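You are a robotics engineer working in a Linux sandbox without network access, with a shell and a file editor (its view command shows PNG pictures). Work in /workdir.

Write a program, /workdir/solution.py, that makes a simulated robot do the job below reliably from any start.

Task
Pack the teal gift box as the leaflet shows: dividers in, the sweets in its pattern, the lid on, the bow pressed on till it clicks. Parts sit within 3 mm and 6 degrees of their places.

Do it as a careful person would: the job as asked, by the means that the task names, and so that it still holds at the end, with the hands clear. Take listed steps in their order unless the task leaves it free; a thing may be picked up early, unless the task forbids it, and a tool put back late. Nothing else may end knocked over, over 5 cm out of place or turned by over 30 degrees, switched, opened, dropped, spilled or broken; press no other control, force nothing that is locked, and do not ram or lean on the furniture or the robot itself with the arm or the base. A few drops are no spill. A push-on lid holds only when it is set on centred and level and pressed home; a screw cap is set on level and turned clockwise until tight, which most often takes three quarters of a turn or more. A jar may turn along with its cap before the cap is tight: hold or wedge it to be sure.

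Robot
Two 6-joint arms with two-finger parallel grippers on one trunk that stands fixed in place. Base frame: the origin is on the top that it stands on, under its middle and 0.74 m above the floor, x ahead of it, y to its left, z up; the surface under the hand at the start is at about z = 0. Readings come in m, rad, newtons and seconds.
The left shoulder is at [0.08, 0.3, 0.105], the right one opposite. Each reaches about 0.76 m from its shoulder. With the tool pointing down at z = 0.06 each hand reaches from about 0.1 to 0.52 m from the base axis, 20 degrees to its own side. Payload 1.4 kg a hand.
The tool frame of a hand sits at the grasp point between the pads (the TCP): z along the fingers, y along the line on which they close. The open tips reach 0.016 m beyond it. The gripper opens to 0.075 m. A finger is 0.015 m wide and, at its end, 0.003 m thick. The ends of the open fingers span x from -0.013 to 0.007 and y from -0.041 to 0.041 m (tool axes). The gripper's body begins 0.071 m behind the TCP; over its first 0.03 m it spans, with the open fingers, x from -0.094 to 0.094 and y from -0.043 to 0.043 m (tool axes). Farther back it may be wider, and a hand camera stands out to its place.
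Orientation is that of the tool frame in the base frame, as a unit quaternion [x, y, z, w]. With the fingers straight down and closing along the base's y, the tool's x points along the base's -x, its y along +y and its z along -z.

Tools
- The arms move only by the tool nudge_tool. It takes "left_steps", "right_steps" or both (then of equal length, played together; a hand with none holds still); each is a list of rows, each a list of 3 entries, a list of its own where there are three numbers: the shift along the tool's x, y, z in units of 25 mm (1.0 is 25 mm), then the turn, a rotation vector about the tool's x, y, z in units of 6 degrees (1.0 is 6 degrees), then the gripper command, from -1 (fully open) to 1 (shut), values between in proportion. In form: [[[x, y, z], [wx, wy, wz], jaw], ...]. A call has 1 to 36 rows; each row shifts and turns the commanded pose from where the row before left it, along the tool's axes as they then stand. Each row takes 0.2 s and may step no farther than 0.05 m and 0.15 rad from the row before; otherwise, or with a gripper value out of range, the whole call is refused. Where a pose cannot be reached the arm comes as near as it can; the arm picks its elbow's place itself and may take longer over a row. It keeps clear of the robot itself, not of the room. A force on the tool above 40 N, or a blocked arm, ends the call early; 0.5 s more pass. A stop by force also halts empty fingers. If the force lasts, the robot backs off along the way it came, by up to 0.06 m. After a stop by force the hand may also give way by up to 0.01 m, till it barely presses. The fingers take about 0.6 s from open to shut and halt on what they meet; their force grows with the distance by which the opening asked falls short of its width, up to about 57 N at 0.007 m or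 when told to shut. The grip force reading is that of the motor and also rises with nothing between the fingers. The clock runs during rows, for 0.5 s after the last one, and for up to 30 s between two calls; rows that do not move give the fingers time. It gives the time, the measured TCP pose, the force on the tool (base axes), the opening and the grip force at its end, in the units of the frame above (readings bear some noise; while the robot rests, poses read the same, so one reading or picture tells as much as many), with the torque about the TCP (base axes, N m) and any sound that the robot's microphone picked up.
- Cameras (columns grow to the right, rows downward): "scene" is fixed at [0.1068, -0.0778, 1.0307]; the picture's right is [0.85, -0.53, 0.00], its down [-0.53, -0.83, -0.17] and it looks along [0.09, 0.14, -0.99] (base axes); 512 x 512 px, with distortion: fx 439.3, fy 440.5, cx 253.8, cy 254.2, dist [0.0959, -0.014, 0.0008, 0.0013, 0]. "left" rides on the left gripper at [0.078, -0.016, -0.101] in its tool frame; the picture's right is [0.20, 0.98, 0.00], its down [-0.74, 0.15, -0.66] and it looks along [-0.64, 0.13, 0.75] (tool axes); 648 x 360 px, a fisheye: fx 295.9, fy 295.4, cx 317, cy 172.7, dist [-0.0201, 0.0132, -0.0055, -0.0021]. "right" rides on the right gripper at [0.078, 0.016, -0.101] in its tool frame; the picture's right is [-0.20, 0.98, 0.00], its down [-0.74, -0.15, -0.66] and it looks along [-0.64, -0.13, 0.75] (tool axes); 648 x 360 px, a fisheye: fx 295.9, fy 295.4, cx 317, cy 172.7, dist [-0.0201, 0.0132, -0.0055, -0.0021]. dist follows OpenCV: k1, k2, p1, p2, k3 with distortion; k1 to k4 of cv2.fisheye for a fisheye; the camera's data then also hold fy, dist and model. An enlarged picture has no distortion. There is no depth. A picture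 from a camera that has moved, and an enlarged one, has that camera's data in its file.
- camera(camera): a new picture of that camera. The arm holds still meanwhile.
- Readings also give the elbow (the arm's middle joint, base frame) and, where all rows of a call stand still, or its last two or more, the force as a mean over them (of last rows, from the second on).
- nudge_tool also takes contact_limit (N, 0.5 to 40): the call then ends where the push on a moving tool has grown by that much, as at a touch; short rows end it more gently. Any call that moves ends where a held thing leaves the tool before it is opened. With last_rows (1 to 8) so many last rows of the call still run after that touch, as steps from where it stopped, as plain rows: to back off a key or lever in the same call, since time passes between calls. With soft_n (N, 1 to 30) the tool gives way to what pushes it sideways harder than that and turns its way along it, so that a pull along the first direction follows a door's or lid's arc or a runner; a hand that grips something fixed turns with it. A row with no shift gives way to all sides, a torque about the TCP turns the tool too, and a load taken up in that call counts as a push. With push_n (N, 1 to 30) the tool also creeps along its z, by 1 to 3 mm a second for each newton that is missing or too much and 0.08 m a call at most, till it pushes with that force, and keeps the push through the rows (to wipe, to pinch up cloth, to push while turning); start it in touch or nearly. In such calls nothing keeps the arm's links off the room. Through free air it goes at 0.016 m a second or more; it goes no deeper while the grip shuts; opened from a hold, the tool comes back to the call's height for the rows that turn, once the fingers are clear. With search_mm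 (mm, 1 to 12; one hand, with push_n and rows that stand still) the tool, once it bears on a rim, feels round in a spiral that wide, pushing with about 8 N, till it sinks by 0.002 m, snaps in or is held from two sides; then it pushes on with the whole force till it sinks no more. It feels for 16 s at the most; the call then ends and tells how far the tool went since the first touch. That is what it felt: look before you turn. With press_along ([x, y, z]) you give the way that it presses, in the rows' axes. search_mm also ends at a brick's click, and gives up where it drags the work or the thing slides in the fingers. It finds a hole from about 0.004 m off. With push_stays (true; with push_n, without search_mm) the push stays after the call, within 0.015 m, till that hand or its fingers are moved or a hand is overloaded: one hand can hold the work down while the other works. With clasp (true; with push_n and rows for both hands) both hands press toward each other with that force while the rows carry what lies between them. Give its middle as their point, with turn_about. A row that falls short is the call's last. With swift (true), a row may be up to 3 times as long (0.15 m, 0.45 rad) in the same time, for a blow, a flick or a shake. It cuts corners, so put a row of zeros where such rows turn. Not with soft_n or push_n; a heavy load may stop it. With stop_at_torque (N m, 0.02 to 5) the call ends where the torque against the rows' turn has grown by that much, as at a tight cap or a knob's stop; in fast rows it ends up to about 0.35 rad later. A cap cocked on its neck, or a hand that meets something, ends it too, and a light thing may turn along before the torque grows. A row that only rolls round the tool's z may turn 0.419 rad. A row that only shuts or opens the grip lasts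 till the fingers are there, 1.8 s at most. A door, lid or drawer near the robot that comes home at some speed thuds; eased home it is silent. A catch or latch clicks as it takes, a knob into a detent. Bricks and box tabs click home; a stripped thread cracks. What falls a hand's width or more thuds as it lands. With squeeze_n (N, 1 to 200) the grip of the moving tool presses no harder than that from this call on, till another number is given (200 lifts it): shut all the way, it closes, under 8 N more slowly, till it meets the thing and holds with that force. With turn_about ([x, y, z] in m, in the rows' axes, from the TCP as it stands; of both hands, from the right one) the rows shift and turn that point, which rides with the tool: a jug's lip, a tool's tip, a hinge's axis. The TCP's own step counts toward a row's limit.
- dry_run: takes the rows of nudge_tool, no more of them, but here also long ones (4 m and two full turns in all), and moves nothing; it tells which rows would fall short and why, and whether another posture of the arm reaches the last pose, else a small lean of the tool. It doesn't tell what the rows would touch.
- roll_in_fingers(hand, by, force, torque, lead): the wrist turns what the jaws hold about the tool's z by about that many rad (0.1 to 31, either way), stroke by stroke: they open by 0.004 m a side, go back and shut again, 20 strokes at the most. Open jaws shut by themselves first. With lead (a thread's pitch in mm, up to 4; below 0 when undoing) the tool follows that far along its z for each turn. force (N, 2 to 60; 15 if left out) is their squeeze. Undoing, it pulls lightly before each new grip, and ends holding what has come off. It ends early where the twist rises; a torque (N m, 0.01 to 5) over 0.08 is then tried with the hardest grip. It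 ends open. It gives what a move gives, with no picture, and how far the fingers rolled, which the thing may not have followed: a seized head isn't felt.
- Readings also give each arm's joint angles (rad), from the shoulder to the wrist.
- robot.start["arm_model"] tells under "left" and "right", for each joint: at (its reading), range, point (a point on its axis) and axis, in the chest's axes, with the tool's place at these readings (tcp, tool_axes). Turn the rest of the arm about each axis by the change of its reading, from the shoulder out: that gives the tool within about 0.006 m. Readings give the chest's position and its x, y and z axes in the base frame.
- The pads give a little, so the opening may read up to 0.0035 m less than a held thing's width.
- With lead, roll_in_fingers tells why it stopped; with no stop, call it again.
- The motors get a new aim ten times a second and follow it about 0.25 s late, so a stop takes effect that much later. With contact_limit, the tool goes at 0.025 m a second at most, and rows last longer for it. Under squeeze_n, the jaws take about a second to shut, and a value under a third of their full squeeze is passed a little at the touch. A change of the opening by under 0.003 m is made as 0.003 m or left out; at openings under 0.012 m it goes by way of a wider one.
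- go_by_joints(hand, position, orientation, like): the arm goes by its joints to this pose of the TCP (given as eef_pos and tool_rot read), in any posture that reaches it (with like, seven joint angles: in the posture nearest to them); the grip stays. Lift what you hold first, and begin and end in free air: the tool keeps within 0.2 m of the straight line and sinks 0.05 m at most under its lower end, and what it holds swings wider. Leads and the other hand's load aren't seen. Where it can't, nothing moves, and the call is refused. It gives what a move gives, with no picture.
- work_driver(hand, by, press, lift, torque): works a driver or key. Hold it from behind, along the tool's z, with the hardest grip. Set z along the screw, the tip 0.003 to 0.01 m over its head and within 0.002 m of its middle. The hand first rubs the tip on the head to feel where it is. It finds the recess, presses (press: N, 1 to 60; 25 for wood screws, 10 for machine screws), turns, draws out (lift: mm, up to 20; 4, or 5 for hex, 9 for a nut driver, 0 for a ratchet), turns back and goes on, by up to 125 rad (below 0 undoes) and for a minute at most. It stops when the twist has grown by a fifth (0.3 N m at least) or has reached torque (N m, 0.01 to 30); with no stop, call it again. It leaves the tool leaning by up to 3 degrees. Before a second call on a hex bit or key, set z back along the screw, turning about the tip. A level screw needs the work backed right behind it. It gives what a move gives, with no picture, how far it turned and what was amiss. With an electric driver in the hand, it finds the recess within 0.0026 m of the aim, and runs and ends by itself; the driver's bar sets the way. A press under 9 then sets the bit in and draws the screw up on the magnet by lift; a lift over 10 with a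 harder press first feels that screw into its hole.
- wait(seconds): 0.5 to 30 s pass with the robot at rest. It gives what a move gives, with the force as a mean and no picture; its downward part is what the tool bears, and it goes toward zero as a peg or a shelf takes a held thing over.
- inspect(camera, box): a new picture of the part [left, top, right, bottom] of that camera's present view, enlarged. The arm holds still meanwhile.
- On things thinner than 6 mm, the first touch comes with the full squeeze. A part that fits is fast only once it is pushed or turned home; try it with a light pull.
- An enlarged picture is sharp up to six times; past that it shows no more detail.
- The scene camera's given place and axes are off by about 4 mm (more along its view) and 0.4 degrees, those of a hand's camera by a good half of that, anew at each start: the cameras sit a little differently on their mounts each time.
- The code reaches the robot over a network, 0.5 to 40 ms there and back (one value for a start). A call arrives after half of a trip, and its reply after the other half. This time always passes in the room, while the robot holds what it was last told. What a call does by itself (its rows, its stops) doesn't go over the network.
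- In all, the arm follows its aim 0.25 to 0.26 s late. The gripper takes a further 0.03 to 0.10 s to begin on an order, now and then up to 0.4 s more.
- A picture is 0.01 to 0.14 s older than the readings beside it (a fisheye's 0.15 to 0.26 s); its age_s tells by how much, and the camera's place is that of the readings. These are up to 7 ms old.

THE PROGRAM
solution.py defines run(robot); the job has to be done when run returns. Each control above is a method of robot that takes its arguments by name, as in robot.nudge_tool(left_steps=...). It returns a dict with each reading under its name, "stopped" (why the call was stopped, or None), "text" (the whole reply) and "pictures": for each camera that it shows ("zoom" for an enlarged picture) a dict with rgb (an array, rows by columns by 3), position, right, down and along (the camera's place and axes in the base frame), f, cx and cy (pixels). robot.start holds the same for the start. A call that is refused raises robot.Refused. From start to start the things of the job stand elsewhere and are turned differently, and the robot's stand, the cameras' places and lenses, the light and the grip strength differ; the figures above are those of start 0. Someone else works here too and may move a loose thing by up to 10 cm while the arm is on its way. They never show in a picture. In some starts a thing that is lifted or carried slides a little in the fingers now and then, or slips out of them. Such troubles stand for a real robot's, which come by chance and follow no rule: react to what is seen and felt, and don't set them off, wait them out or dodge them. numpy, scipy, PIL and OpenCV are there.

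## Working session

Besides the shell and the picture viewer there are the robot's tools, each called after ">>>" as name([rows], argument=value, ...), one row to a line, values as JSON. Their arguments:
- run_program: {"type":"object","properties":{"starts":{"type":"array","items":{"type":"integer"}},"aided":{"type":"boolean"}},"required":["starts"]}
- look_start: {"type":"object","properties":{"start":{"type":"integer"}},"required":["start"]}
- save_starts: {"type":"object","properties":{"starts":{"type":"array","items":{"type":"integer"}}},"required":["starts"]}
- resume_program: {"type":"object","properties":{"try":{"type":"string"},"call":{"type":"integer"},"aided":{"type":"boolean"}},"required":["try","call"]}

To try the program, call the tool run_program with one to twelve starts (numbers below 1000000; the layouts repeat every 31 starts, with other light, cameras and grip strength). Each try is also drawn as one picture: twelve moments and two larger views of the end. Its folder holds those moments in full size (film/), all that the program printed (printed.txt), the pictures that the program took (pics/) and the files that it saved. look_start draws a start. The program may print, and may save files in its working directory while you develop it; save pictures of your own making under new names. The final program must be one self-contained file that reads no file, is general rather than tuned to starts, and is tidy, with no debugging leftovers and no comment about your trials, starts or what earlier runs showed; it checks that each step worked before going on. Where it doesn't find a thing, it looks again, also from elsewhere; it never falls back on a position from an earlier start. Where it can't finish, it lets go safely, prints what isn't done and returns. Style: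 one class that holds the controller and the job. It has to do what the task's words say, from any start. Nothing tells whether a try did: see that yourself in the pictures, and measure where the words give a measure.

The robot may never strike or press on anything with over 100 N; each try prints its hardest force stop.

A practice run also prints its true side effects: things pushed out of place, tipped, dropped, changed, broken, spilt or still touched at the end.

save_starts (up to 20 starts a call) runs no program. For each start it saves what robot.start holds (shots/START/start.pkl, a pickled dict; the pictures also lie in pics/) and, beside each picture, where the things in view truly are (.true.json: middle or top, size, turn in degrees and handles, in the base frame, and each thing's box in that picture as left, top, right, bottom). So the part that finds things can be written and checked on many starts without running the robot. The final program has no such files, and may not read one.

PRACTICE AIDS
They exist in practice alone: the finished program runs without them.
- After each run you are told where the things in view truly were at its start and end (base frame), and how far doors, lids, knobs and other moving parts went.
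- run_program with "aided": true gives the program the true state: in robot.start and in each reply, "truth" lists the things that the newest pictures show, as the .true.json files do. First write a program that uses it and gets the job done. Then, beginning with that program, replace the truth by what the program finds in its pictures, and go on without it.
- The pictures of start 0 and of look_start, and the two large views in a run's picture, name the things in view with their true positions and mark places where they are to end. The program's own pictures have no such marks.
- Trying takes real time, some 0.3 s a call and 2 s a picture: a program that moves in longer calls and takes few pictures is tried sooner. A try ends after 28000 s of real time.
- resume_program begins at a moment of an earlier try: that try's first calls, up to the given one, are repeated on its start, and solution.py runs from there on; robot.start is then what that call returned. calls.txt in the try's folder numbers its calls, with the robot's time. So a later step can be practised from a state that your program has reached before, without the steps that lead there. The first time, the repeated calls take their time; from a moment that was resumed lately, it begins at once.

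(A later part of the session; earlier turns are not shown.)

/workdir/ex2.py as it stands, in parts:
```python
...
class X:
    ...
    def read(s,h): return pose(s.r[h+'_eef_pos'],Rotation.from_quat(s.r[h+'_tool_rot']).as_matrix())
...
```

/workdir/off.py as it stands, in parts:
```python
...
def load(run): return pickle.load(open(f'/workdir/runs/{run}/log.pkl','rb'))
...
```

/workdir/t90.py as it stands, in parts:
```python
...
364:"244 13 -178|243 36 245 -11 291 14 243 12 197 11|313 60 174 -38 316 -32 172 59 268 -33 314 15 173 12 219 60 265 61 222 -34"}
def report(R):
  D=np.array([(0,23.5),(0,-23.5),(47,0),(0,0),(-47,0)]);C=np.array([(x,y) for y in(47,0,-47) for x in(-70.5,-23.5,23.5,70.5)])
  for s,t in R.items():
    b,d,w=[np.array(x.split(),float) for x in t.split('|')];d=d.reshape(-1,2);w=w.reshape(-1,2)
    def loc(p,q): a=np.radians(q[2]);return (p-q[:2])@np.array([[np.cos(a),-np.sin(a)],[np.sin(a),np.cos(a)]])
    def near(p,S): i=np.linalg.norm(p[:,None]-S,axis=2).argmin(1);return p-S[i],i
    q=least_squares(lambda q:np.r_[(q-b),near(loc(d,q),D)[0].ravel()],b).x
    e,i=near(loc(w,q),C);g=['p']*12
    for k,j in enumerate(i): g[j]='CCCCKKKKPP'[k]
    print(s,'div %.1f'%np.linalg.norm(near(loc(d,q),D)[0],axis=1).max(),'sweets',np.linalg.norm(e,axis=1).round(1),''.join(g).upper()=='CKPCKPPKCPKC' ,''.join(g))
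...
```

View /workdir/v/a.jpg

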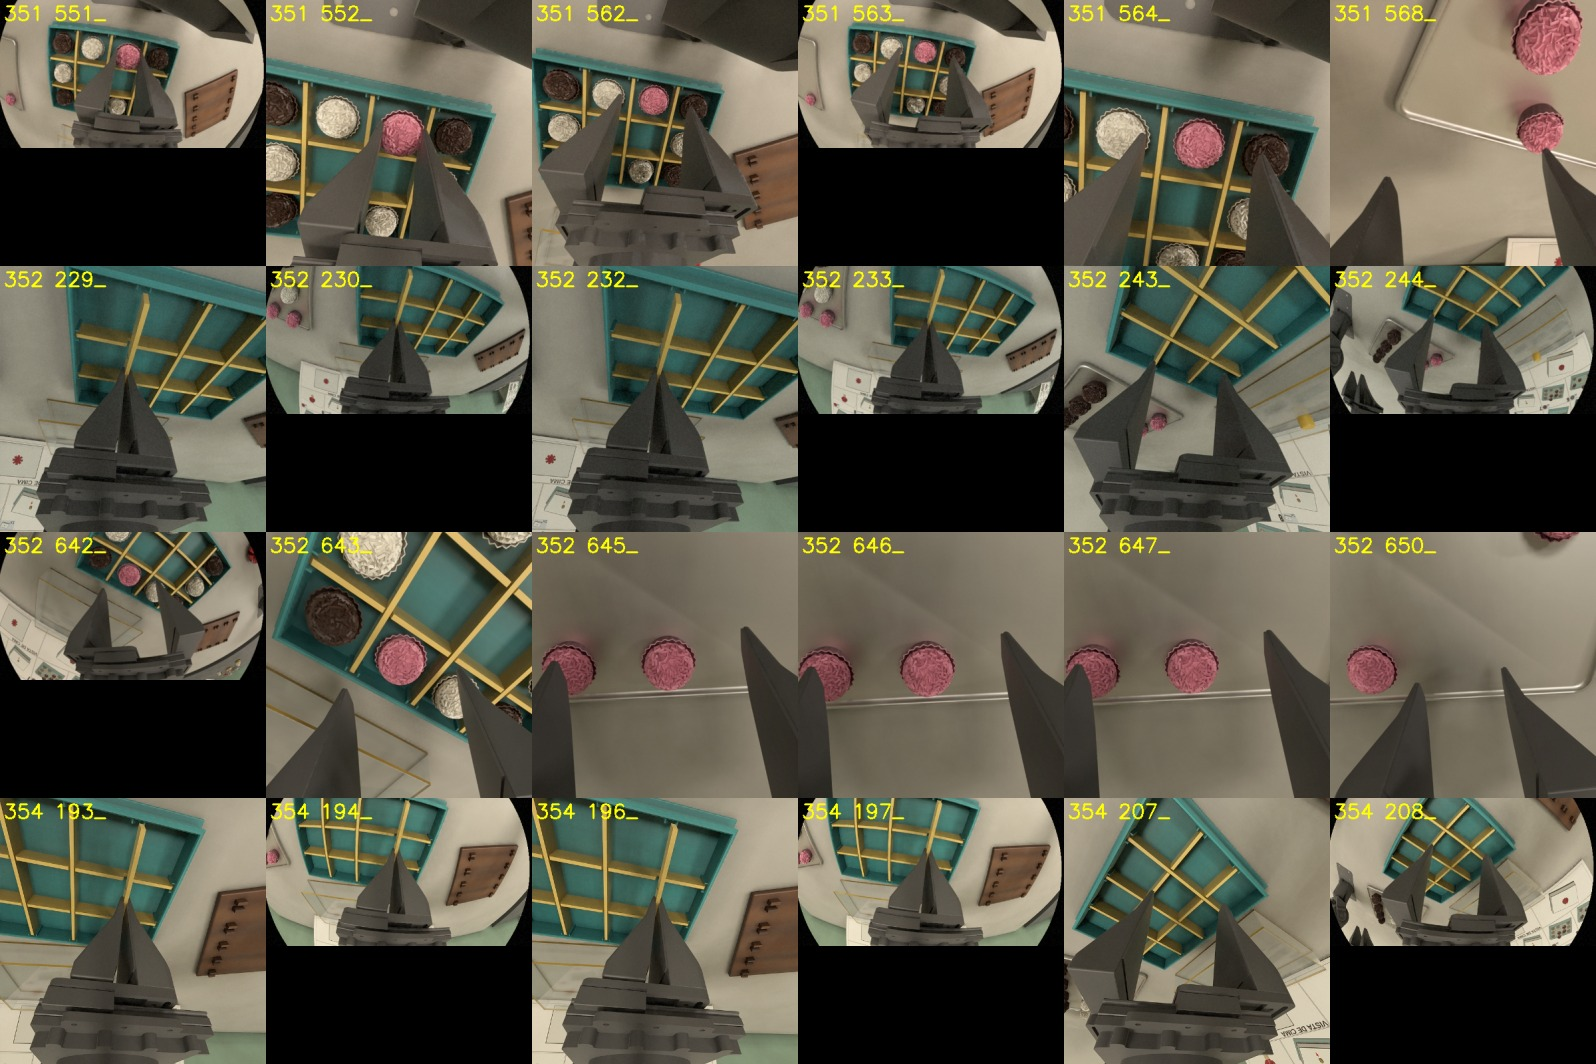

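View /workdir/v/b.jpg

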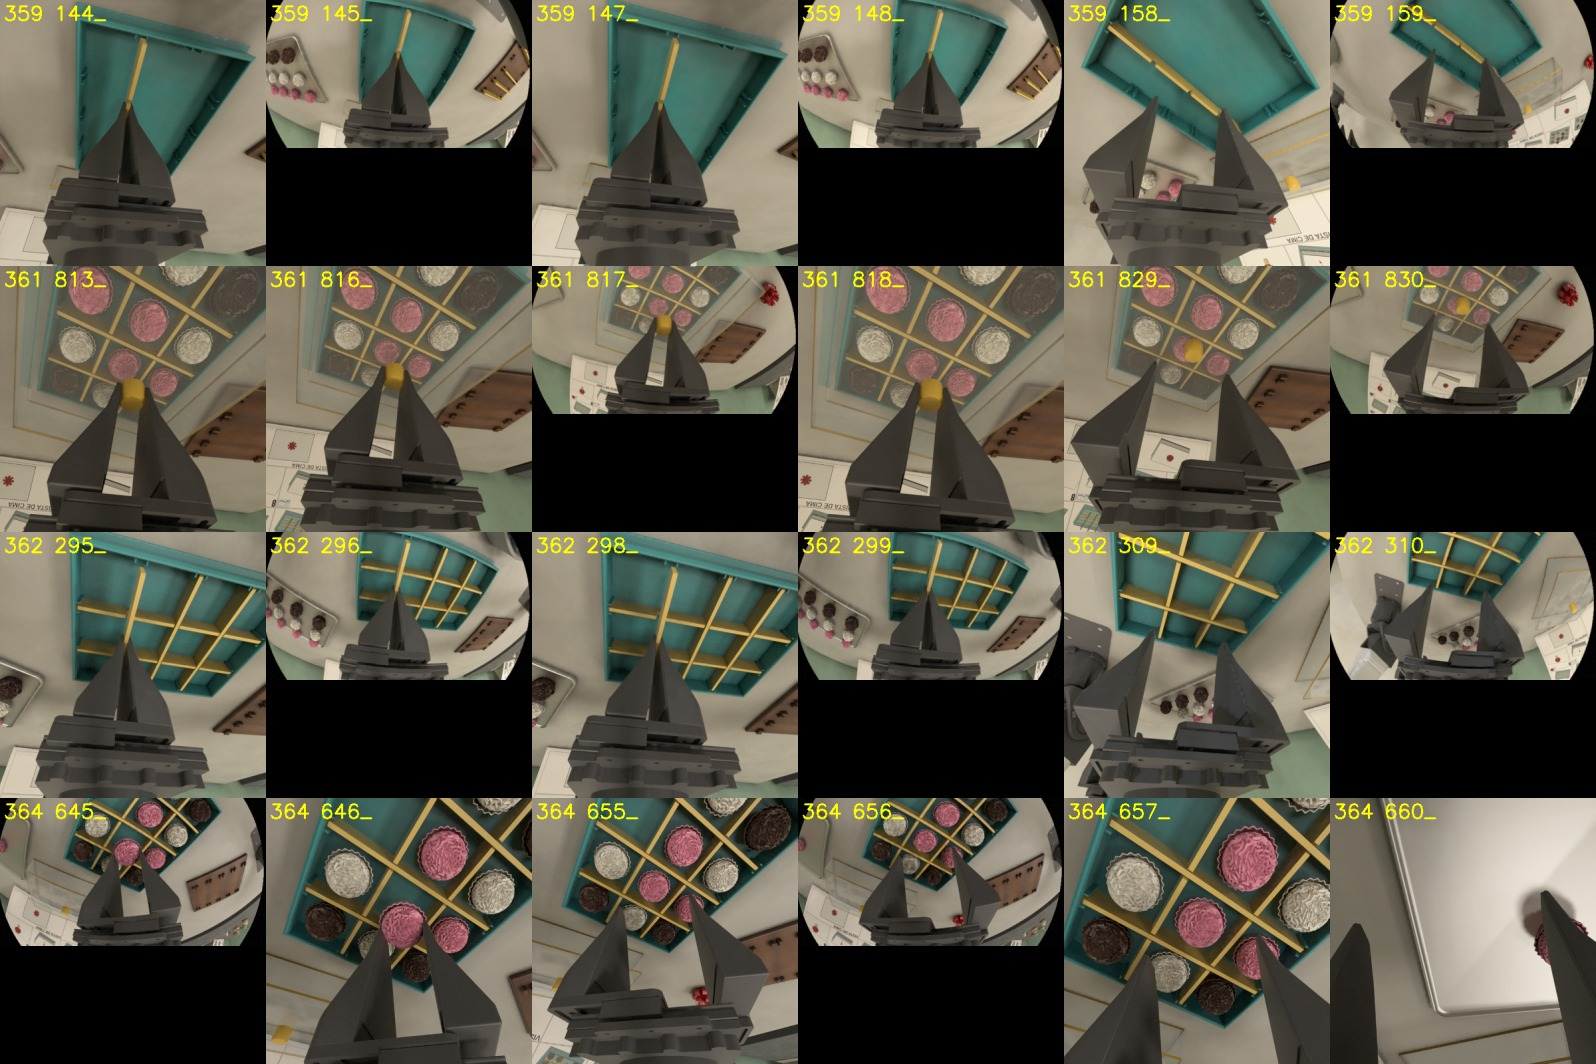

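```bash
cd /workdir && cmp solution.py runs/043_start343/solution.py && echo same && cp solution.py final_043.py
```

```text
same
```

>>> run_program(starts=[365,366,367,368,369,370,371,375,380,384,388,394], aided=false)

```text
start 365: the program ran to its end; ended at 1377 s after 760 calls; force stops 0; side effects: none; picture: runs/044_start365/film.png
truly, at the start (base frame, m): teal gift box middle [0.223, 0.212, 0.013], turned 99.0 degrees; long divider middle [0.123, 0.469, 0.017], turned -86.0 degrees; long divider middle [0.158, 0.472, 0.017], turned -86.0 degrees; short divider middle [0.193, 0.475, 0.017], turned -86.0 degrees; short divider middle [0.228, 0.477, 0.017], turned -86.0 degrees; short divider middle [0.262, 0.48, 0.017], turned -86.0 degrees; chocolate sweet middle [0.32, -0.001, 0.019], turned -85.0 degrees; chocolate sweet middle [0.326, -0.061, 0.019], turned -48.0 degrees; chocolate sweet middle [0.332, -0.121, 0.019], turned -11.0 degrees; chocolate sweet middle [0.337, -0.18, 0.019], turned 26.0 degrees; coconut sweet middle [0.38, 0.005, 0.019], turned -48.0 degrees; coconut sweet middle [0.386, -0.055, 0.019], turned -11.0 degrees; coconut sweet middle [0.391, -0.115, 0.019], turned 26.0 degrees; coconut sweet middle [0.397, -0.175, 0.019], turned 63.0 degrees; pink sweet middle [0.44, 0.01, 0.019], turned -11.0 degrees; pink sweet middle [0.445, -0.049, 0.019], turned 26.0 degrees
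truly, at the end (base frame, m): teal gift box middle [0.223, 0.216, 0.013], turned 98.0 degrees; long divider middle [0.247, 0.219, 0.014], turned 98.0 degrees; long divider middle [0.2, 0.213, 0.014], turned 98.0 degrees; short divider middle [0.23, 0.169, 0.014], turned -172.0 degrees; short divider middle [0.216, 0.262, 0.014], turned -172.0 degrees; short divider middle [0.224, 0.216, 0.014], turned -172.0 degrees; chocolate sweet middle [0.166, 0.278, 0.02], turned 52.0 degrees; chocolate sweet middle [0.26, 0.292, 0.02], turned 22.0 degrees; chocolate sweet middle [0.281, 0.151, 0.02], turned 12.0 degrees; chocolate sweet middle [0.186, 0.139, 0.02], turned 95.0 degrees; coconut sweet middle [0.214, 0.286, 0.02], turned -39.0 degrees; coconut sweet middle [0.268, 0.246, 0.02], turned 45.0 degrees; coconut sweet middle [0.181, 0.185, 0.02], turned 50.0 degrees; coconut sweet middle [0.233, 0.146, 0.02], turned 101.0 degrees; pink sweet middle [0.174, 0.234, 0.02], turned 28.0 degrees; pink sweet middle [0.22, 0.239, 0.02], turned 81.0 degrees
The gift box is packed.

start 366: the program ran to its end; ended at 1507 s after 817 calls; force stops 0; side effects: none; picture: runs/044_start366/film.png
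truly, at the start (base frame, m): teal gift box middle [0.285, 0.126, 0.013], turned 92.0 degrees; long divider middle [0.168, 0.41, 0.017], turned -103.0 degrees; long divider middle [0.203, 0.403, 0.017], turned -103.0 degrees; short divider middle [0.237, 0.395, 0.017], turned -103.0 degrees; short divider middle [0.271, 0.387, 0.017], turned -103.0 degrees; short divider middle [0.305, 0.38, 0.017], turned -103.0 degrees; chocolate sweet middle [0.177, -0.099, 0.019], turned -84.0 degrees; chocolate sweet middle [0.183, -0.158, 0.019], turned -47.0 degrees; chocolate sweet middle [0.189, -0.218, 0.019], turned -10.0 degrees; chocolate sweet middle [0.194, -0.278, 0.019], turned 27.0 degrees; coconut sweet middle [0.237, -0.093, 0.019], turned -47.0 degrees; coconut sweet middle [0.243, -0.153, 0.019], turned -10.0 degrees; coconut sweet middle [0.248, -0.212, 0.019], turned 27.0 degrees; coconut sweet middle [0.254, -0.272, 0.019], turned 64.0 degrees; pink sweet middle [0.297, -0.087, 0.019], turned -10.0 degrees; pink sweet middle [0.302, -0.147, 0.019], turned 27.0 degrees
truly, at the end (base frame, m): teal gift box middle [0.286, 0.158, 0.013], turned 92.0 degrees; long divider middle [0.262, 0.157, 0.014], turned 92.0 degrees; long divider middle [0.31, 0.158, 0.014], turned 92.0 degrees; short divider middle [0.287, 0.111, 0.014], turned -178.0 degrees; short divider middle [0.285, 0.205, 0.014], turned -178.0 degrees; short divider middle [0.286, 0.158, 0.014], turned -178.0 degrees; chocolate sweet middle [0.237, 0.227, 0.02], turned -148.0 degrees; chocolate sweet middle [0.331, 0.231, 0.02], turned 29.0 degrees; chocolate sweet middle [0.335, 0.091, 0.02], turned 81.0 degrees; chocolate sweet middle [0.241, 0.086, 0.02], turned -167.0 degrees; coconut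 sweet middle [0.332, 0.183, 0.02], turned -31.0 degrees; coconut sweet middle [0.285, 0.229, 0.02], turned 66.0 degrees; coconut sweet middle [0.287, 0.087, 0.02], turned 106.0 degrees; coconut sweet middle [0.24, 0.133, 0.02], turned 124.0 degrees; pink sweet middle [0.239, 0.182, 0.02], turned 5.0 degrees; pink sweet middle [0.286, 0.181, 0.02], turned -2.0 degrees
The gift box is packed.

start 367: the program ran to its end; ended at 1779 s after 997 calls; force stops 0; side effects: none; picture: runs/044_start367/film.png
truly, at the start (base frame, m): teal gift box middle [0.206, -0.009, 0.013], turned -3.0 degrees; long divider middle [0.182, 0.295, 0.017], turned -98.0 degrees; long divider middle [0.216, 0.29, 0.017], turned -98.0 degrees; short divider middle [0.251, 0.285, 0.017], turned -98.0 degrees; short divider middle [0.286, 0.28, 0.017], turned -98.0 degrees; short divider middle [0.32, 0.275, 0.017], turned -98.0 degrees; chocolate sweet middle [0.284, -0.213, 0.019], turned -93.0 degrees; chocolate sweet middle [0.282, -0.273, 0.019], turned -56.0 degrees; chocolate sweet middle [0.279, -0.333, 0.019], turned -19.0 degrees; chocolate sweet middle [0.276, -0.393, 0.019], turned 18.0 degrees; coconut sweet middle [0.344, -0.216, 0.019], turned -56.0 degrees; coconut sweet middle [0.341, -0.276, 0.019], turned -19.0 degrees; coconut sweet middle [0.338, -0.336, 0.019], turned 18.0 degrees; coconut sweet middle [0.336, -0.396, 0.019], turned 55.0 degrees; pink sweet middle [0.404, -0.219, 0.019], turned -19.0 degrees; pink sweet middle [0.401, -0.279, 0.019], turned 18.0 degrees
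truly, at the end (base frame, m): teal gift box middle [0.208, -0.007, 0.013], turned -5.0 degrees; long divider middle [0.21, 0.017, 0.014], turned 175.0 degrees; long divider middle [0.206, -0.03, 0.014], turned 175.0 degrees; short divider middle [0.161, -0.003, 0.014], turned 85.0 degrees; short divider middle [0.208, -0.007, 0.014], turned 85.0 degrees; short divider middle [0.255, -0.011, 0.014], turned 85.0 degrees; chocolate sweet middle [0.141, 0.047, 0.02], turned -112.0 degrees; chocolate sweet middle [0.275, -0.059, 0.02], turned -15.0 degrees; chocolate sweet middle [0.282, 0.034, 0.02], turned -9.0 degrees; chocolate sweet middle [0.133, -0.046, 0.02], turned 163.0 degrees; coconut sweet middle [0.279, -0.013, 0.02], turned -31.0 degrees; coconut sweet middle [0.227, -0.054, 0.02], turned 23.0 degrees; coconut sweet middle [0.138, 0.0, 0.02], turned 89.0 degrees; coconut sweet middle [0.188, 0.043, 0.02], turned 156.0 degrees; pink sweet middle [0.235, 0.038, 0.02], turned 51.0 degrees; pink sweet middle [0.232, -0.009, 0.02], turned 86.0 degrees
The gift box is packed.

start 368: the program ran to its end; ended at 1364 s after 768 calls; force stops 0; side effects: none; picture: runs/044_start368/film.png
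truly, at the start (base frame, m): teal gift box middle [0.186, 0.097, 0.013], turned -178.0 degrees; long divider middle [0.256, 0.293, 0.017], turned -51.0 degrees; long divider middle [0.283, 0.315, 0.017], turned -51.0 degrees; short divider middle [0.31, 0.337, 0.017], turned -51.0 degrees; short divider middle [0.338, 0.359, 0.017], turned -51.0 degrees; short divider middle [0.365, 0.381, 0.017], turned -51.0 degrees; chocolate sweet middle [0.324, -0.102, 0.019], turned -110.0 degrees; chocolate sweet middle [0.303, -0.159, 0.019], turned -73.0 degrees; chocolate sweet middle [0.282, -0.215, 0.019], turned -36.0 degrees; chocolate sweet middle [0.261, -0.271, 0.019], turned 1.0 degrees; coconut sweet middle [0.38, -0.123, 0.019], turned -73.0 degrees; coconut sweet middle [0.359, -0.179, 0.019], turned -36.0 degrees; coconut sweet middle [0.338, -0.236, 0.019], turned 1.0 degrees; coconut sweet middle [0.317, -0.292, 0.019], turned 38.0 degrees; pink sweet middle [0.436, -0.144, 0.019], turned -36.0 degrees; pink sweet middle [0.415, -0.2, 0.019], turned 1.0 degrees
truly, at the end (base frame, m): teal gift box middle [0.187, 0.095, 0.013], turned -178.0 degrees; long divider middle [0.187, 0.071, 0.014], turned 1.0 degrees; long divider middle [0.186, 0.118, 0.014], turned 2.0 degrees; short divider middle [0.14, 0.094, 0.014], turned -89.0 degrees; short divider middle [0.187, 0.095, 0.014], turned -89.0 degrees; short divider middle [0.234, 0.096, 0.014], turned -88.0 degrees; chocolate sweet middle [0.256, 0.142, 0.02], turned -90.0 degrees; chocolate sweet middle [0.118, 0.048, 0.02], turned -162.0 degrees; chocolate sweet middle [0.258, 0.051, 0.02], turned 41.0 degrees; chocolate sweet middle [0.114, 0.141, 0.02], turned 77.0 degrees; coconut sweet middle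 [0.161, 0.143, 0.02], turned -12.0 degrees; coconut sweet middle [0.258, 0.098, 0.02], turned 41.0 degrees; coconut sweet middle [0.117, 0.095, 0.02], turned -12.0 degrees; coconut sweet middle [0.213, 0.049, 0.02], turned 175.0 degrees; pink sweet middle [0.209, 0.094, 0.02], turned 25.0 degrees; pink sweet middle [0.208, 0.141, 0.02], turned 77.0 degrees
The gift box is packed.

start 369: the program ran to its end; ended at 1471 s after 833 calls; force stops 0; side effects: none; picture: runs/044_start369/film.png
truly, at the start (base frame, m): teal gift box middle [0.256, -0.059, 0.013], turned -2.0 degrees; long divider middle [0.157, 0.196, 0.017], turned -112.0 degrees; long divider middle [0.19, 0.183, 0.017], turned -112.0 degrees; short divider middle [0.222, 0.17, 0.017], turned -112.0 degrees; short divider middle [0.255, 0.157, 0.017], turned -112.0 degrees; short divider middle [0.287, 0.144, 0.017], turned -112.0 degrees; chocolate sweet middle [0.191, -0.296, 0.019], turned -85.0 degrees; chocolate sweet middle [0.195, -0.356, 0.019], turned -48.0 degrees; chocolate sweet middle [0.2, -0.416, 0.019], turned -11.0 degrees; chocolate sweet middle [0.205, -0.475, 0.019], turned 26.0 degrees; coconut sweet middle [0.25, -0.291, 0.019], turned -48.0 degrees; coconut sweet middle [0.255, -0.351, 0.019], turned -11.0 degrees; coconut sweet middle [0.26, -0.411, 0.019], turned 26.0 degrees; coconut sweet middle [0.265, -0.47, 0.019], turned 63.0 degrees; pink sweet middle [0.31, -0.286, 0.019], turned -11.0 degrees; pink sweet middle [0.315, -0.346, 0.019], turned 26.0 degrees
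truly, at the end (base frame, m): teal gift box middle [0.257, -0.062, 0.013], turned -3.0 degrees; long divider middle [0.256, -0.086, 0.014], turned -3.0 degrees; long divider middle [0.259, -0.039, 0.014], turned -3.0 degrees; short divider middle [0.304, -0.065, 0.014], turned -93.0 degrees; short divider middle [0.257, -0.062, 0.014], turned -93.0 degrees; short divider middle [0.21, -0.059, 0.014], turned -93.0 degrees; chocolate sweet middle [0.184, -0.105, 0.02], turned -13.0 degrees; chocolate sweet middle [0.324, -0.114, 0.02], turned 39.0 degrees; chocolate sweet middle [0.189, -0.013, 0.02], turned 60.0 degrees; chocolate sweet middle [0.329, -0.02, 0.02], turned 158.0 degrees; coconut sweet middle [0.278, -0.11, 0.02], turned -5.0 degrees; coconut sweet middle [0.327, -0.066, 0.02], turned -43.0 degrees; coconut sweet middle [0.187, -0.058, 0.02], turned 98.0 degrees; coconut sweet middle [0.236, -0.014, 0.02], turned 136.0 degrees; pink sweet middle [0.231, -0.108, 0.02], turned 31.0 degrees; pink sweet middle [0.233, -0.061, 0.02], turned 84.0 degrees
The gift box is packed.

start 370: the program ran to its end; ended at 1540 s after 871 calls; force stops 0; side effects: none; picture: runs/044_start370/film.png
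truly, at the start (base frame, m): teal gift box middle [0.214, 0.049, 0.013], turned -85.0 degrees; long divider middle [0.231, 0.304, 0.017], turned -89.0 degrees; long divider middle [0.266, 0.305, 0.017], turned -89.0 degrees; short divider middle [0.301, 0.305, 0.017], turned -89.0 degrees; short divider middle [0.336, 0.306, 0.017], turned -89.0 degrees; short divider middle [0.371, 0.306, 0.017], turned -89.0 degrees; chocolate sweet middle [0.215, -0.202, 0.019], turned -70.0 degrees; chocolate sweet middle [0.235, -0.258, 0.019], turned -33.0 degrees; chocolate sweet middle [0.255, -0.315, 0.019], turned 4.0 degrees; chocolate sweet middle [0.275, -0.371, 0.019], turned 41.0 degrees; coconut sweet middle [0.272, -0.182, 0.019], turned -33.0 degrees; coconut sweet middle [0.292, -0.238, 0.019], turned 4.0 degrees; coconut sweet middle [0.312, -0.295, 0.019], turned 41.0 degrees; coconut sweet middle [0.332, -0.351, 0.019], turned 78.0 degrees; pink sweet middle [0.328, -0.162, 0.019], turned 4.0 degrees; pink sweet middle [0.348, -0.218, 0.019], turned 41.0 degrees
truly, at the end (base frame, m): teal gift box middle [0.214, 0.047, 0.013], turned -86.0 degrees; long divider middle [0.238, 0.048, 0.014], turned 94.0 degrees; long divider middle [0.191, 0.045, 0.014], turned 94.0 degrees; short divider middle [0.218, -0.001, 0.014], turned -176.0 degrees; short divider middle [0.214, 0.046, 0.014], turned -176.0 degrees; short divider middle [0.21, 0.094, 0.014], turned -176.0 degrees; chocolate sweet middle [0.171, -0.028, 0.02], turned -51.0 degrees; chocolate sweet middle [0.265, -0.022, 0.02], turned 46.0 degrees; chocolate sweet middle [0.162, 0.111, 0.02], turned -159.0 degrees; chocolate sweet middle [0.255, 0.12, 0.02], turned -166.0 degrees; coconut sweet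 middle [0.259, 0.073, 0.02], turned -14.0 degrees; coconut sweet middle [0.219, -0.024, 0.02], turned 37.0 degrees; coconut sweet middle [0.169, 0.02, 0.02], turned 92.0 degrees; coconut sweet middle [0.209, 0.116, 0.02], turned -173.0 degrees; pink sweet middle [0.212, 0.07, 0.02], turned 68.0 degrees; pink sweet middle [0.217, 0.023, 0.02], turned 29.0 degrees
The gift box is packed.

start 371: the program ran to its end; ended at 2627 s after 1361 calls; force stops 0; side effects: none; picture: runs/044_start371/film.png
truly, at the start (base frame, m): teal gift box middle [0.245, 0.221, 0.013], turned -165.0 degrees; long divider middle [0.177, 0.503, 0.017], turned -101.0 degrees; long divider middle [0.211, 0.496, 0.017], turned -101.0 degrees; short divider middle [0.245, 0.489, 0.017], turned -101.0 degrees; short divider middle [0.28, 0.483, 0.017], turned -101.0 degrees; short divider middle [0.314, 0.476, 0.017], turned -101.0 degrees; chocolate sweet middle [0.221, 0.0, 0.019], turned -110.0 degrees; chocolate sweet middle [0.2, -0.056, 0.019], turned -73.0 degrees; chocolate sweet middle [0.179, -0.112, 0.019], turned -36.0 degrees; chocolate sweet middle [0.158, -0.168, 0.019], turned 1.0 degrees; coconut sweet middle [0.277, -0.02, 0.019], turned -73.0 degrees; coconut sweet middle [0.256, -0.077, 0.019], turned -36.0 degrees; coconut sweet middle [0.236, -0.133, 0.019], turned 1.0 degrees; coconut sweet middle [0.215, -0.189, 0.019], turned 38.0 degrees; pink sweet middle [0.333, -0.041, 0.019], turned -36.0 degrees; pink sweet middle [0.313, -0.097, 0.019], turned 1.0 degrees
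truly, at the end (base frame, m): teal gift box middle [0.222, 0.169, 0.013], turned -167.0 degrees; long divider middle [0.166, 0.506, 0.017], turned -103.0 degrees; long divider middle [0.227, 0.146, 0.014], turned -167.0 degrees; short divider middle [0.222, 0.169, 0.014], turned 103.0 degrees; short divider middle [0.176, 0.159, 0.014], turned 103.0 degrees; short divider middle [0.268, 0.179, 0.014], turned 103.0 degrees; chocolate sweet middle [0.301, 0.139, 0.02], turned -80.0 degrees; chocolate sweet middle [0.28, 0.23, 0.02], turned -29.0 degrees; chocolate sweet middle [0.165, 0.107, 0.02], turned -36.0 degrees; chocolate sweet middle [0.142, 0.2, 0.02], turned 109.0 degrees; coconut sweet middle [0.292, 0.185, 0.02], turned -45.0 degrees; coconut sweet middle [0.257, 0.128, 0.02], turned 175.0 degrees; coconut sweet middle [0.188, 0.21, 0.02], turned 59.0 degrees; coconut sweet middle [0.154, 0.155, 0.02], turned 127.0 degrees; pink sweet middle [0.236, 0.219, 0.02], turned 27.0 degrees; pink sweet middle [0.247, 0.174, 0.02], turned -15.0 degrees
The gift box is packed.

start 375: the program ran to its end; ended at 1619 s after 901 calls; force stops 0; side effects: none; picture: runs/044_start375/film.png
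truly, at the start (base frame, m): teal gift box middle [0.18, -0.086, 0.013], turned 17.0 degrees; long divider middle [0.23, 0.205, 0.017], turned -53.0 degrees; long divider middle [0.258, 0.226, 0.017], turned -53.0 degrees; short divider middle [0.286, 0.247, 0.017], turned -53.0 degrees; short divider middle [0.314, 0.268, 0.017], turned -53.0 degrees; short divider middle [0.342, 0.289, 0.017], turned -53.0 degrees; chocolate sweet middle [0.354, -0.25, 0.019], turned -88.0 degrees; chocolate sweet middle [0.356, -0.31, 0.019], turned -51.0 degrees; chocolate sweet middle [0.359, -0.37, 0.019], turned -14.0 degrees; chocolate sweet middle [0.361, -0.429, 0.019], turned 23.0 degrees; coconut sweet middle [0.414, -0.247, 0.019], turned -51.0 degrees; coconut sweet middle [0.416, -0.307, 0.019], turned -14.0 degrees; coconut sweet middle [0.419, -0.367, 0.019], turned 23.0 degrees; coconut sweet middle [0.421, -0.427, 0.019], turned 60.0 degrees; pink sweet middle [0.474, -0.245, 0.019], turned -14.0 degrees; pink sweet middle [0.476, -0.305, 0.019], turned 23.0 degrees
truly, at the end (base frame, m): teal gift box middle [0.179, -0.082, 0.013], turned 18.0 degrees; long divider middle [0.172, -0.059, 0.014], turned 18.0 degrees; long divider middle [0.186, -0.104, 0.014], turned 18.0 degrees; short divider middle [0.179, -0.082, 0.014], turned -72.0 degrees; short divider middle [0.134, -0.096, 0.014], turned -72.0 degrees; short divider middle [0.224, -0.067, 0.014], turned -72.0 degrees; chocolate sweet middle [0.26, -0.104, 0.02], turned -39.0 degrees; chocolate sweet middle [0.231, -0.016, 0.02], turned 13.0 degrees; chocolate sweet middle [0.097, -0.058, 0.02], turned 154.0 degrees; chocolate sweet middle [0.126, -0.149, 0.02], turned 161.0 degrees; coconut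 sweet middle [0.214, -0.119, 0.02], turned -3.0 degrees; coconut sweet middle [0.246, -0.059, 0.02], turned 57.0 degrees; coconut sweet middle [0.143, -0.043, 0.02], turned -168.0 degrees; coconut sweet middle [0.111, -0.104, 0.02], turned -177.0 degrees; pink sweet middle [0.172, -0.133, 0.02], turned 4.0 degrees; pink sweet middle [0.186, -0.03, 0.02], turned 176.0 degrees
The gift box is packed.

start 380: the program ran to its end; ended at 1468 s after 753 calls; force stops 0; side effects: none; picture: runs/044_start380/film.png
truly, at the start (base frame, m): teal gift box middle [0.203, 0.021, 0.013], turned 174.0 degrees; long divider middle [0.28, 0.278, 0.017], turned -106.0 degrees; long divider middle [0.314, 0.269, 0.017], turned -106.0 degrees; short divider middle [0.348, 0.259, 0.017], turned -106.0 degrees; short divider middle [0.381, 0.249, 0.017], turned -106.0 degrees; short divider middle [0.415, 0.239, 0.017], turned -106.0 degrees; chocolate sweet middle [0.277, -0.166, 0.019], turned -91.0 degrees; chocolate sweet middle [0.276, -0.226, 0.019], turned -54.0 degrees; chocolate sweet middle [0.275, -0.286, 0.019], turned -17.0 degrees; chocolate sweet middle [0.273, -0.346, 0.019], turned 20.0 degrees; coconut sweet middle [0.337, -0.167, 0.019], turned -54.0 degrees; coconut sweet middle [0.336, -0.227, 0.019], turned -17.0 degrees; coconut sweet middle [0.335, -0.287, 0.019], turned 20.0 degrees; coconut sweet middle [0.333, -0.347, 0.019], turned 57.0 degrees; pink sweet middle [0.397, -0.169, 0.019], turned -17.0 degrees; pink sweet middle [0.396, -0.229, 0.019], turned 20.0 degrees
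truly, at the end (base frame, m): teal gift box middle [0.201, 0.018, 0.013], turned 174.0 degrees; long divider middle [0.204, 0.041, 0.014], turned 174.0 degrees; long divider middle [0.198, -0.005, 0.014], turned 174.0 degrees; short divider middle [0.155, 0.023, 0.014], turned 84.0 degrees; short divider middle [0.248, 0.013, 0.014], turned 84.0 degrees; short divider middle [0.201, 0.018, 0.014], turned 84.0 degrees; chocolate sweet middle [0.125, -0.022, 0.02], turned -82.0 degrees; chocolate sweet middle [0.137, 0.073, 0.02], turned -75.0 degrees; chocolate sweet middle [0.277, 0.058, 0.02], turned 112.0 degrees; chocolate sweet middle [0.267, -0.037, 0.02], turned 74.0 degrees; coconut sweet middle [0.22, -0.03, 0.02], turned -32.0 degrees; coconut sweet middle [0.272, 0.009, 0.02], turned 7.0 degrees; coconut sweet middle [0.183, 0.069, 0.02], turned 103.0 degrees; coconut sweet middle [0.131, 0.027, 0.02], turned 7.0 degrees; pink sweet middle [0.172, -0.024, 0.02], turned 52.0 degrees; pink sweet middle [0.224, 0.016, 0.02], turned 89.0 degrees
The gift box is packed.

start 384: the program ran to its end; ended at 1427 s after 832 calls; force stops 0; side effects: none; picture: runs/044_start384/film.png
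truly, at the start (base frame, m): teal gift box middle [0.25, 0.24, 0.013], turned -50.0 degrees; long divider middle [0.134, 0.475, 0.017], turned -70.0 degrees; long divider middle [0.167, 0.487, 0.017], turned -70.0 degrees; short divider middle [0.2, 0.499, 0.017], turned -70.0 degrees; short divider middle [0.233, 0.511, 0.017], turned -70.0 degrees; short divider middle [0.266, 0.523, 0.017], turned -70.0 degrees; chocolate sweet middle [0.298, 0.039, 0.019], turned -101.0 degrees; chocolate sweet middle [0.287, -0.02, 0.019], turned -64.0 degrees; chocolate sweet middle [0.275, -0.079, 0.019], turned -27.0 degrees; chocolate sweet middle [0.263, -0.137, 0.019], turned 10.0 degrees; coconut sweet middle [0.357, 0.028, 0.019], turned -64.0 degrees; coconut sweet middle [0.345, -0.031, 0.019], turned -27.0 degrees; coconut sweet middle [0.334, -0.09, 0.019], turned 10.0 degrees; coconut sweet middle [0.322, -0.149, 0.019], turned 47.0 degrees; pink sweet middle [0.416, 0.016, 0.019], turned -27.0 degrees; pink sweet middle [0.404, -0.043, 0.019], turned 10.0 degrees
truly, at the end (base frame, m): teal gift box middle [0.249, 0.24, 0.013], turned -50.0 degrees; long divider middle [0.231, 0.225, 0.014], turned 130.0 degrees; long divider middle [0.267, 0.256, 0.014], turned 130.0 degrees; short divider middle [0.279, 0.204, 0.014], turned -140.0 degrees; short divider middle [0.249, 0.24, 0.014], turned -140.0 degrees; short divider middle [0.219, 0.276, 0.014], turned -140.0 degrees; chocolate sweet middle [0.166, 0.264, 0.02], turned 45.0 degrees; chocolate sweet middle [0.332, 0.216, 0.02], turned 67.0 degrees; chocolate sweet middle [0.238, 0.324, 0.02], turned 73.0 degrees; chocolate sweet middle [0.259, 0.156, 0.02], turned 21.0 degrees; coconut sweet middle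 [0.203, 0.295, 0.02], turned -68.0 degrees; coconut sweet middle [0.269, 0.29, 0.02], turned 57.0 degrees; coconut sweet middle [0.294, 0.186, 0.02], turned 20.0 degrees; coconut sweet middle [0.227, 0.193, 0.02], turned -35.0 degrees; pink sweet middle [0.233, 0.259, 0.02], turned -33.0 degrees; pink sweet middle [0.265, 0.224, 0.02], turned 49.0 degrees
The gift box is packed.

start 388: the program ran to its end; ended at 1663 s after 917 calls; force stops 0; side effects: none; picture: runs/044_start388/film.png
truly, at the start (base frame, m): teal gift box middle [0.218, 0.009, 0.013], turned 2.0 degrees; long divider middle [0.298, 0.279, 0.017], turned -95.0 degrees; long divider middle [0.333, 0.275, 0.017], turned -95.0 degrees; short divider middle [0.368, 0.272, 0.017], turned -95.0 degrees; short divider middle [0.403, 0.269, 0.017], turned -95.0 degrees; short divider middle [0.437, 0.266, 0.017], turned -95.0 degrees; chocolate sweet middle [0.182, -0.243, 0.019], turned -81.0 degrees; chocolate sweet middle [0.191, -0.303, 0.019], turned -44.0 degrees; chocolate sweet middle [0.2, -0.362, 0.019], turned -7.0 degrees; chocolate sweet middle [0.209, -0.421, 0.019], turned 30.0 degrees; coconut sweet middle [0.241, -0.234, 0.019], turned -44.0 degrees; coconut sweet middle [0.25, -0.294, 0.019], turned -7.0 degrees; coconut sweet middle [0.259, -0.353, 0.019], turned 30.0 degrees; coconut sweet middle [0.268, -0.412, 0.019], turned 67.0 degrees; pink sweet middle [0.301, -0.225, 0.019], turned -7.0 degrees; pink sweet middle [0.31, -0.285, 0.019], turned 30.0 degrees
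truly, at the end (base frame, m): teal gift box middle [0.216, 0.006, 0.013], turned 3.0 degrees; long divider middle [0.218, -0.017, 0.014], turned 3.0 degrees; long divider middle [0.216, 0.03, 0.014], turned 3.0 degrees; short divider middle [0.216, 0.006, 0.014], turned -87.0 degrees; short divider middle [0.263, 0.008, 0.014], turned -87.0 degrees; short divider middle [0.169, 0.004, 0.014], turned 93.0 degrees; chocolate sweet middle [0.143, 0.05, 0.02], turned -5.0 degrees; chocolate sweet middle [0.147, -0.044, 0.02], turned -13.0 degrees; chocolate sweet middle [0.288, -0.038, 0.02], turned 85.0 degrees; chocolate sweet middle [0.284, 0.056, 0.02], turned -133.0 degrees; coconut sweet middle [0.241, -0.039, 0.02], turned -12.0 degrees; coconut sweet middle [0.285, 0.01, 0.02], turned 129.0 degrees; coconut sweet middle [0.191, 0.051, 0.02], turned 48.0 degrees; coconut sweet middle [0.146, 0.002, 0.02], turned 145.0 degrees; pink sweet middle [0.239, 0.009, 0.02], turned 70.0 degrees; pink sweet middle [0.193, 0.005, 0.02], turned 77.0 degrees
The gift box is packed.

start 394: the program ran to its end; ended at 1666 s after 983 calls; force stops 0; side effects: none; picture: runs/044_start394/film.png
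truly, at the start (base frame, m): teal gift box middle [0.214, -0.061, 0.013], turned 38.0 degrees; long divider middle [0.22, 0.178, 0.017], turned -73.0 degrees; long divider middle [0.254, 0.188, 0.017], turned -73.0 degrees; short divider middle [0.287, 0.198, 0.017], turned -73.0 degrees; short divider middle [0.321, 0.208, 0.017], turned -73.0 degrees; short divider middle [0.354, 0.218, 0.017], turned -73.0 degrees; chocolate sweet middle [0.24, -0.301, 0.019], turned -109.0 degrees; chocolate sweet middle [0.22, -0.358, 0.019], turned -72.0 degrees; chocolate sweet middle [0.201, -0.415, 0.019], turned -35.0 degrees; chocolate sweet middle [0.182, -0.471, 0.019], turned 2.0 degrees; coconut sweet middle [0.296, -0.32, 0.019], turned -72.0 degrees; coconut sweet middle [0.277, -0.377, 0.019], turned -35.0 degrees; coconut sweet middle [0.258, -0.434, 0.019], turned 2.0 degrees; coconut sweet middle [0.238, -0.491, 0.019], turned 39.0 degrees; pink sweet middle [0.353, -0.34, 0.019], turned -35.0 degrees; pink sweet middle [0.334, -0.396, 0.019], turned 2.0 degrees
truly, at the end (base frame, m): teal gift box middle [0.221, -0.068, 0.013], turned 36.0 degrees; long divider middle [0.207, -0.049, 0.014], turned -144.0 degrees; long divider middle [0.234, -0.087, 0.014], turned 36.0 degrees; short divider middle [0.183, -0.096, 0.014], turned -54.0 degrees; short divider middle [0.221, -0.068, 0.014], turned -54.0 degrees; short divider middle [0.259, -0.04, 0.014], turned -54.0 degrees; chocolate sweet middle [0.19, -0.148, 0.02], turned -62.0 degrees; chocolate sweet middle [0.249, 0.011, 0.02], turned 53.0 degrees; chocolate sweet middle [0.306, -0.064, 0.02], turned 46.0 degrees; chocolate sweet middle [0.135, -0.072, 0.02], turned 97.0 degrees; coconut sweet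 middle [0.278, -0.026, 0.02], turned -37.0 degrees; coconut sweet middle [0.164, -0.11, 0.02], turned 106.0 degrees; coconut sweet middle [0.268, -0.092, 0.02], turned 68.0 degrees; coconut sweet middle [0.174, -0.043, 0.02], turned 164.0 degrees; pink sweet middle [0.203, -0.081, 0.02], turned 16.0 degrees; pink sweet middle [0.24, -0.054, 0.02], turned 52.0 degrees
The gift box is packed.
```

```bash
cd /workdir && cat > t95.py <<'E'
exec(open('t90.py').read().replace('\nreport(R)',''))
report({
365:"223 216 98|247 219 200 213 230 169 216 262 224 216|166 278 260 292 281 151 186 139 214 286 268 246 181 185 233 146 174 234 220 239",
366:"286 158 92|262 157 310 158 287 111 285 205 286 158|237 227 331 231 335 91 241 86 332 183 285 229 287 87 240 133 239 182 286 181",
367:"208 -7 -5|210 17 206 -30 161 -3 208 -7 255 -11|141 47 275 -59 282 34 133 -46 279 -13 227 -54 138 0 188 43 235 38 232 -9",
368:"187 95 -178|187 71 186 118 140 94 187 95 234 96|256 142 118 48 258 51 114 141 161 143 258 98 117 95 213 49 209 94 208 141",
369:"257 -62 -3|256 -86 259 -39 304 -65 257 -62 210 -59|184 -105 324 -114 189 -13 329 -20 278 -110 327 -66 187 -58 236 -14 231 -108 233 -61",
370:"214 47 -86|238 48 191 45 218 -1 214 46 210 94|171 -28 265 -22 162 111 255 120 259 73 219 -24 169 20 209 116 212 70 217 23",
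371:"222 169 -167|227 146 222 169 176 159 268 179|301 139 280 230 165 107 142 200 292 185 257 128 188 210 154 155 236 219 247 174",
375:"179 -82 18|172 -59 186 -104 179 -82 134 -96 224 -67|260 -104 231 -16 97 -58 126 -149 214 -119 246 -59 143 -43 111 -104 172 -133 186 -30",
380:"201 18 174|204 41 198 -5 155 23 248 13 201 18|125 -22 137 73 277 58 267 -37 220 -30 272 9 183 69 131 27 172 -24 224 16",
384:"249 240 -50|231 225 267 256 279 204 249 240 219 276|166 264 332 216 238 324 259 156 203 295 269 290 294 186 227 193 233 259 265 224",
388:"216 6 3|218 -17 216 30 216 6 263 8 169 4|143 50 147 -44 288 -38 284 56 241 -39 285 10 191 51 146 2 239 9 193 5",
394:"221 -68 36|207 -49 234 -87 183 -96 221 -68 259 -40|190 -148 249 11 306 -64 135 -72 278 -26 164 -110 268 -92 174 -43 203 -81 240 -54"})
E
python t95.py; cat > t96.py <<'E'
import glob,json,sys
for d in sorted(glob.glob('/workdir/runs/%s_start*'%sys.argv[1])):
    fs=sorted(glob.glob(d+'/pics/*.json'),key=lambda f:int(f.split('/')[-1].split('_')[0]))
    out=[]
    for f in fs[3:]:
        p=json.load(open(f));n=int(f.split('/')[-1].split('_')[0])
        if p['position'][2]>0.6:
            if out and n-out[-1][1]<8: out[-1][1]=n;out[-1][2]+=1
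            else: out.append([n,n,1])
    print(d[-3:],' '.join('%d(%d)'%(a,c) for a,b,c in out),'| dry',sum('dry_run' in l for l in open(d+'/calls.txt')))
E
python t96.py 044
```

```text
365 div 0.7 sweets [1.2 0.4 2.1 0.9 0.8 1.5 1.2 0.4 1.7 0.1] True CKPCKpPKCpKC
366 div 0.7 sweets [0.2 1.5 2.4 0.2 0.6 1.1 0.9 0.4 2.  0.7] True CKPCKpPKCpKC
367 div 0.4 sweets [1.2 1.1 0.3 1.8 0.8 1.7 0.8 1.2 0.4 0.6] True CKPCKpPKCpKC
368 div 0.6 sweets [1.7 2.  1.4 1.5 2.1 1.5 2.1 1.5 2.  1.8] True CKpCKPpKCPKC
369 div 0.5 sweets [0.1 1.  2.  1.4 0.5 0.7 0.2 0.5 0.3 0.7] True CKpCKPpKCPKC
370 div 0.9 sweets [1.8 2.3 2.2 0.8 0.6 0.6 0.5 0.8 0.4 1. ] True CKpCKPPKCpKC
371 div 0.3 sweets [0.6 0.6 1.8 1.1 1.4 1.9 0.9 1.6 1.6 2.1] True CKpCKPpKCPKC
375 div 0.4 sweets [1.  1.  0.7 1.  1.8 1.1 1.4 1.2 1.1 1. ] True CKPCKppKCPKC
380 div 0.7 sweets [1.4 1.  1.1 1.1 1.4 1.5 1.7 1.3 2.3 0.8] True CKPCKPpKCpKC
384 div 0.7 sweets [1.7 1.7 1.7 0.7 1.1 1.9 0.3 1.5 1.2 2. ] True CKpCKPPKCpKC
388 div 0.8 sweets [0.8 1.1 1.  0.7 1.2 1.9 1.1 0.9 1.9 0.2] True CKpCKPPKCpKC
394 div 0.7 sweets [1.7 1.2 0.7 1.2 0.5 0.5 0.5 0.9 1.4 0.2] True CKpCKPPKCpKC
365 4(8) 46(8) | dry 3
366 4(8) 47(16) 98(8) | dry 3
367 4(8) 47(8) 250(7) 371(7) 451(7) 764(7) | dry 3
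368 4(8) 48(8) 773(7) | dry 3
369 4(8) 48(15) 838(7) | dry 3
370 4(8) 47(8) 224(7) 325(14) | dry 3
371 4(8) 46(16) 99(15) 286(14) 348(14) 446(14) 493(22) 603(7) 900(7) 1065(7) | dry 3
375 4(8) 48(8) 314(7) 559(7) | dry 3
380 4(8) 47(8) 434(7) 737(7) 760(7) | dry 3
384 4(8) 46(8) | dry 3
388 4(8) 47(8) 270(7) | dry 3
394 4(8) 48(8) 274(14) 313(1) 864(7) 885(7) 992(7) | dry 11
```

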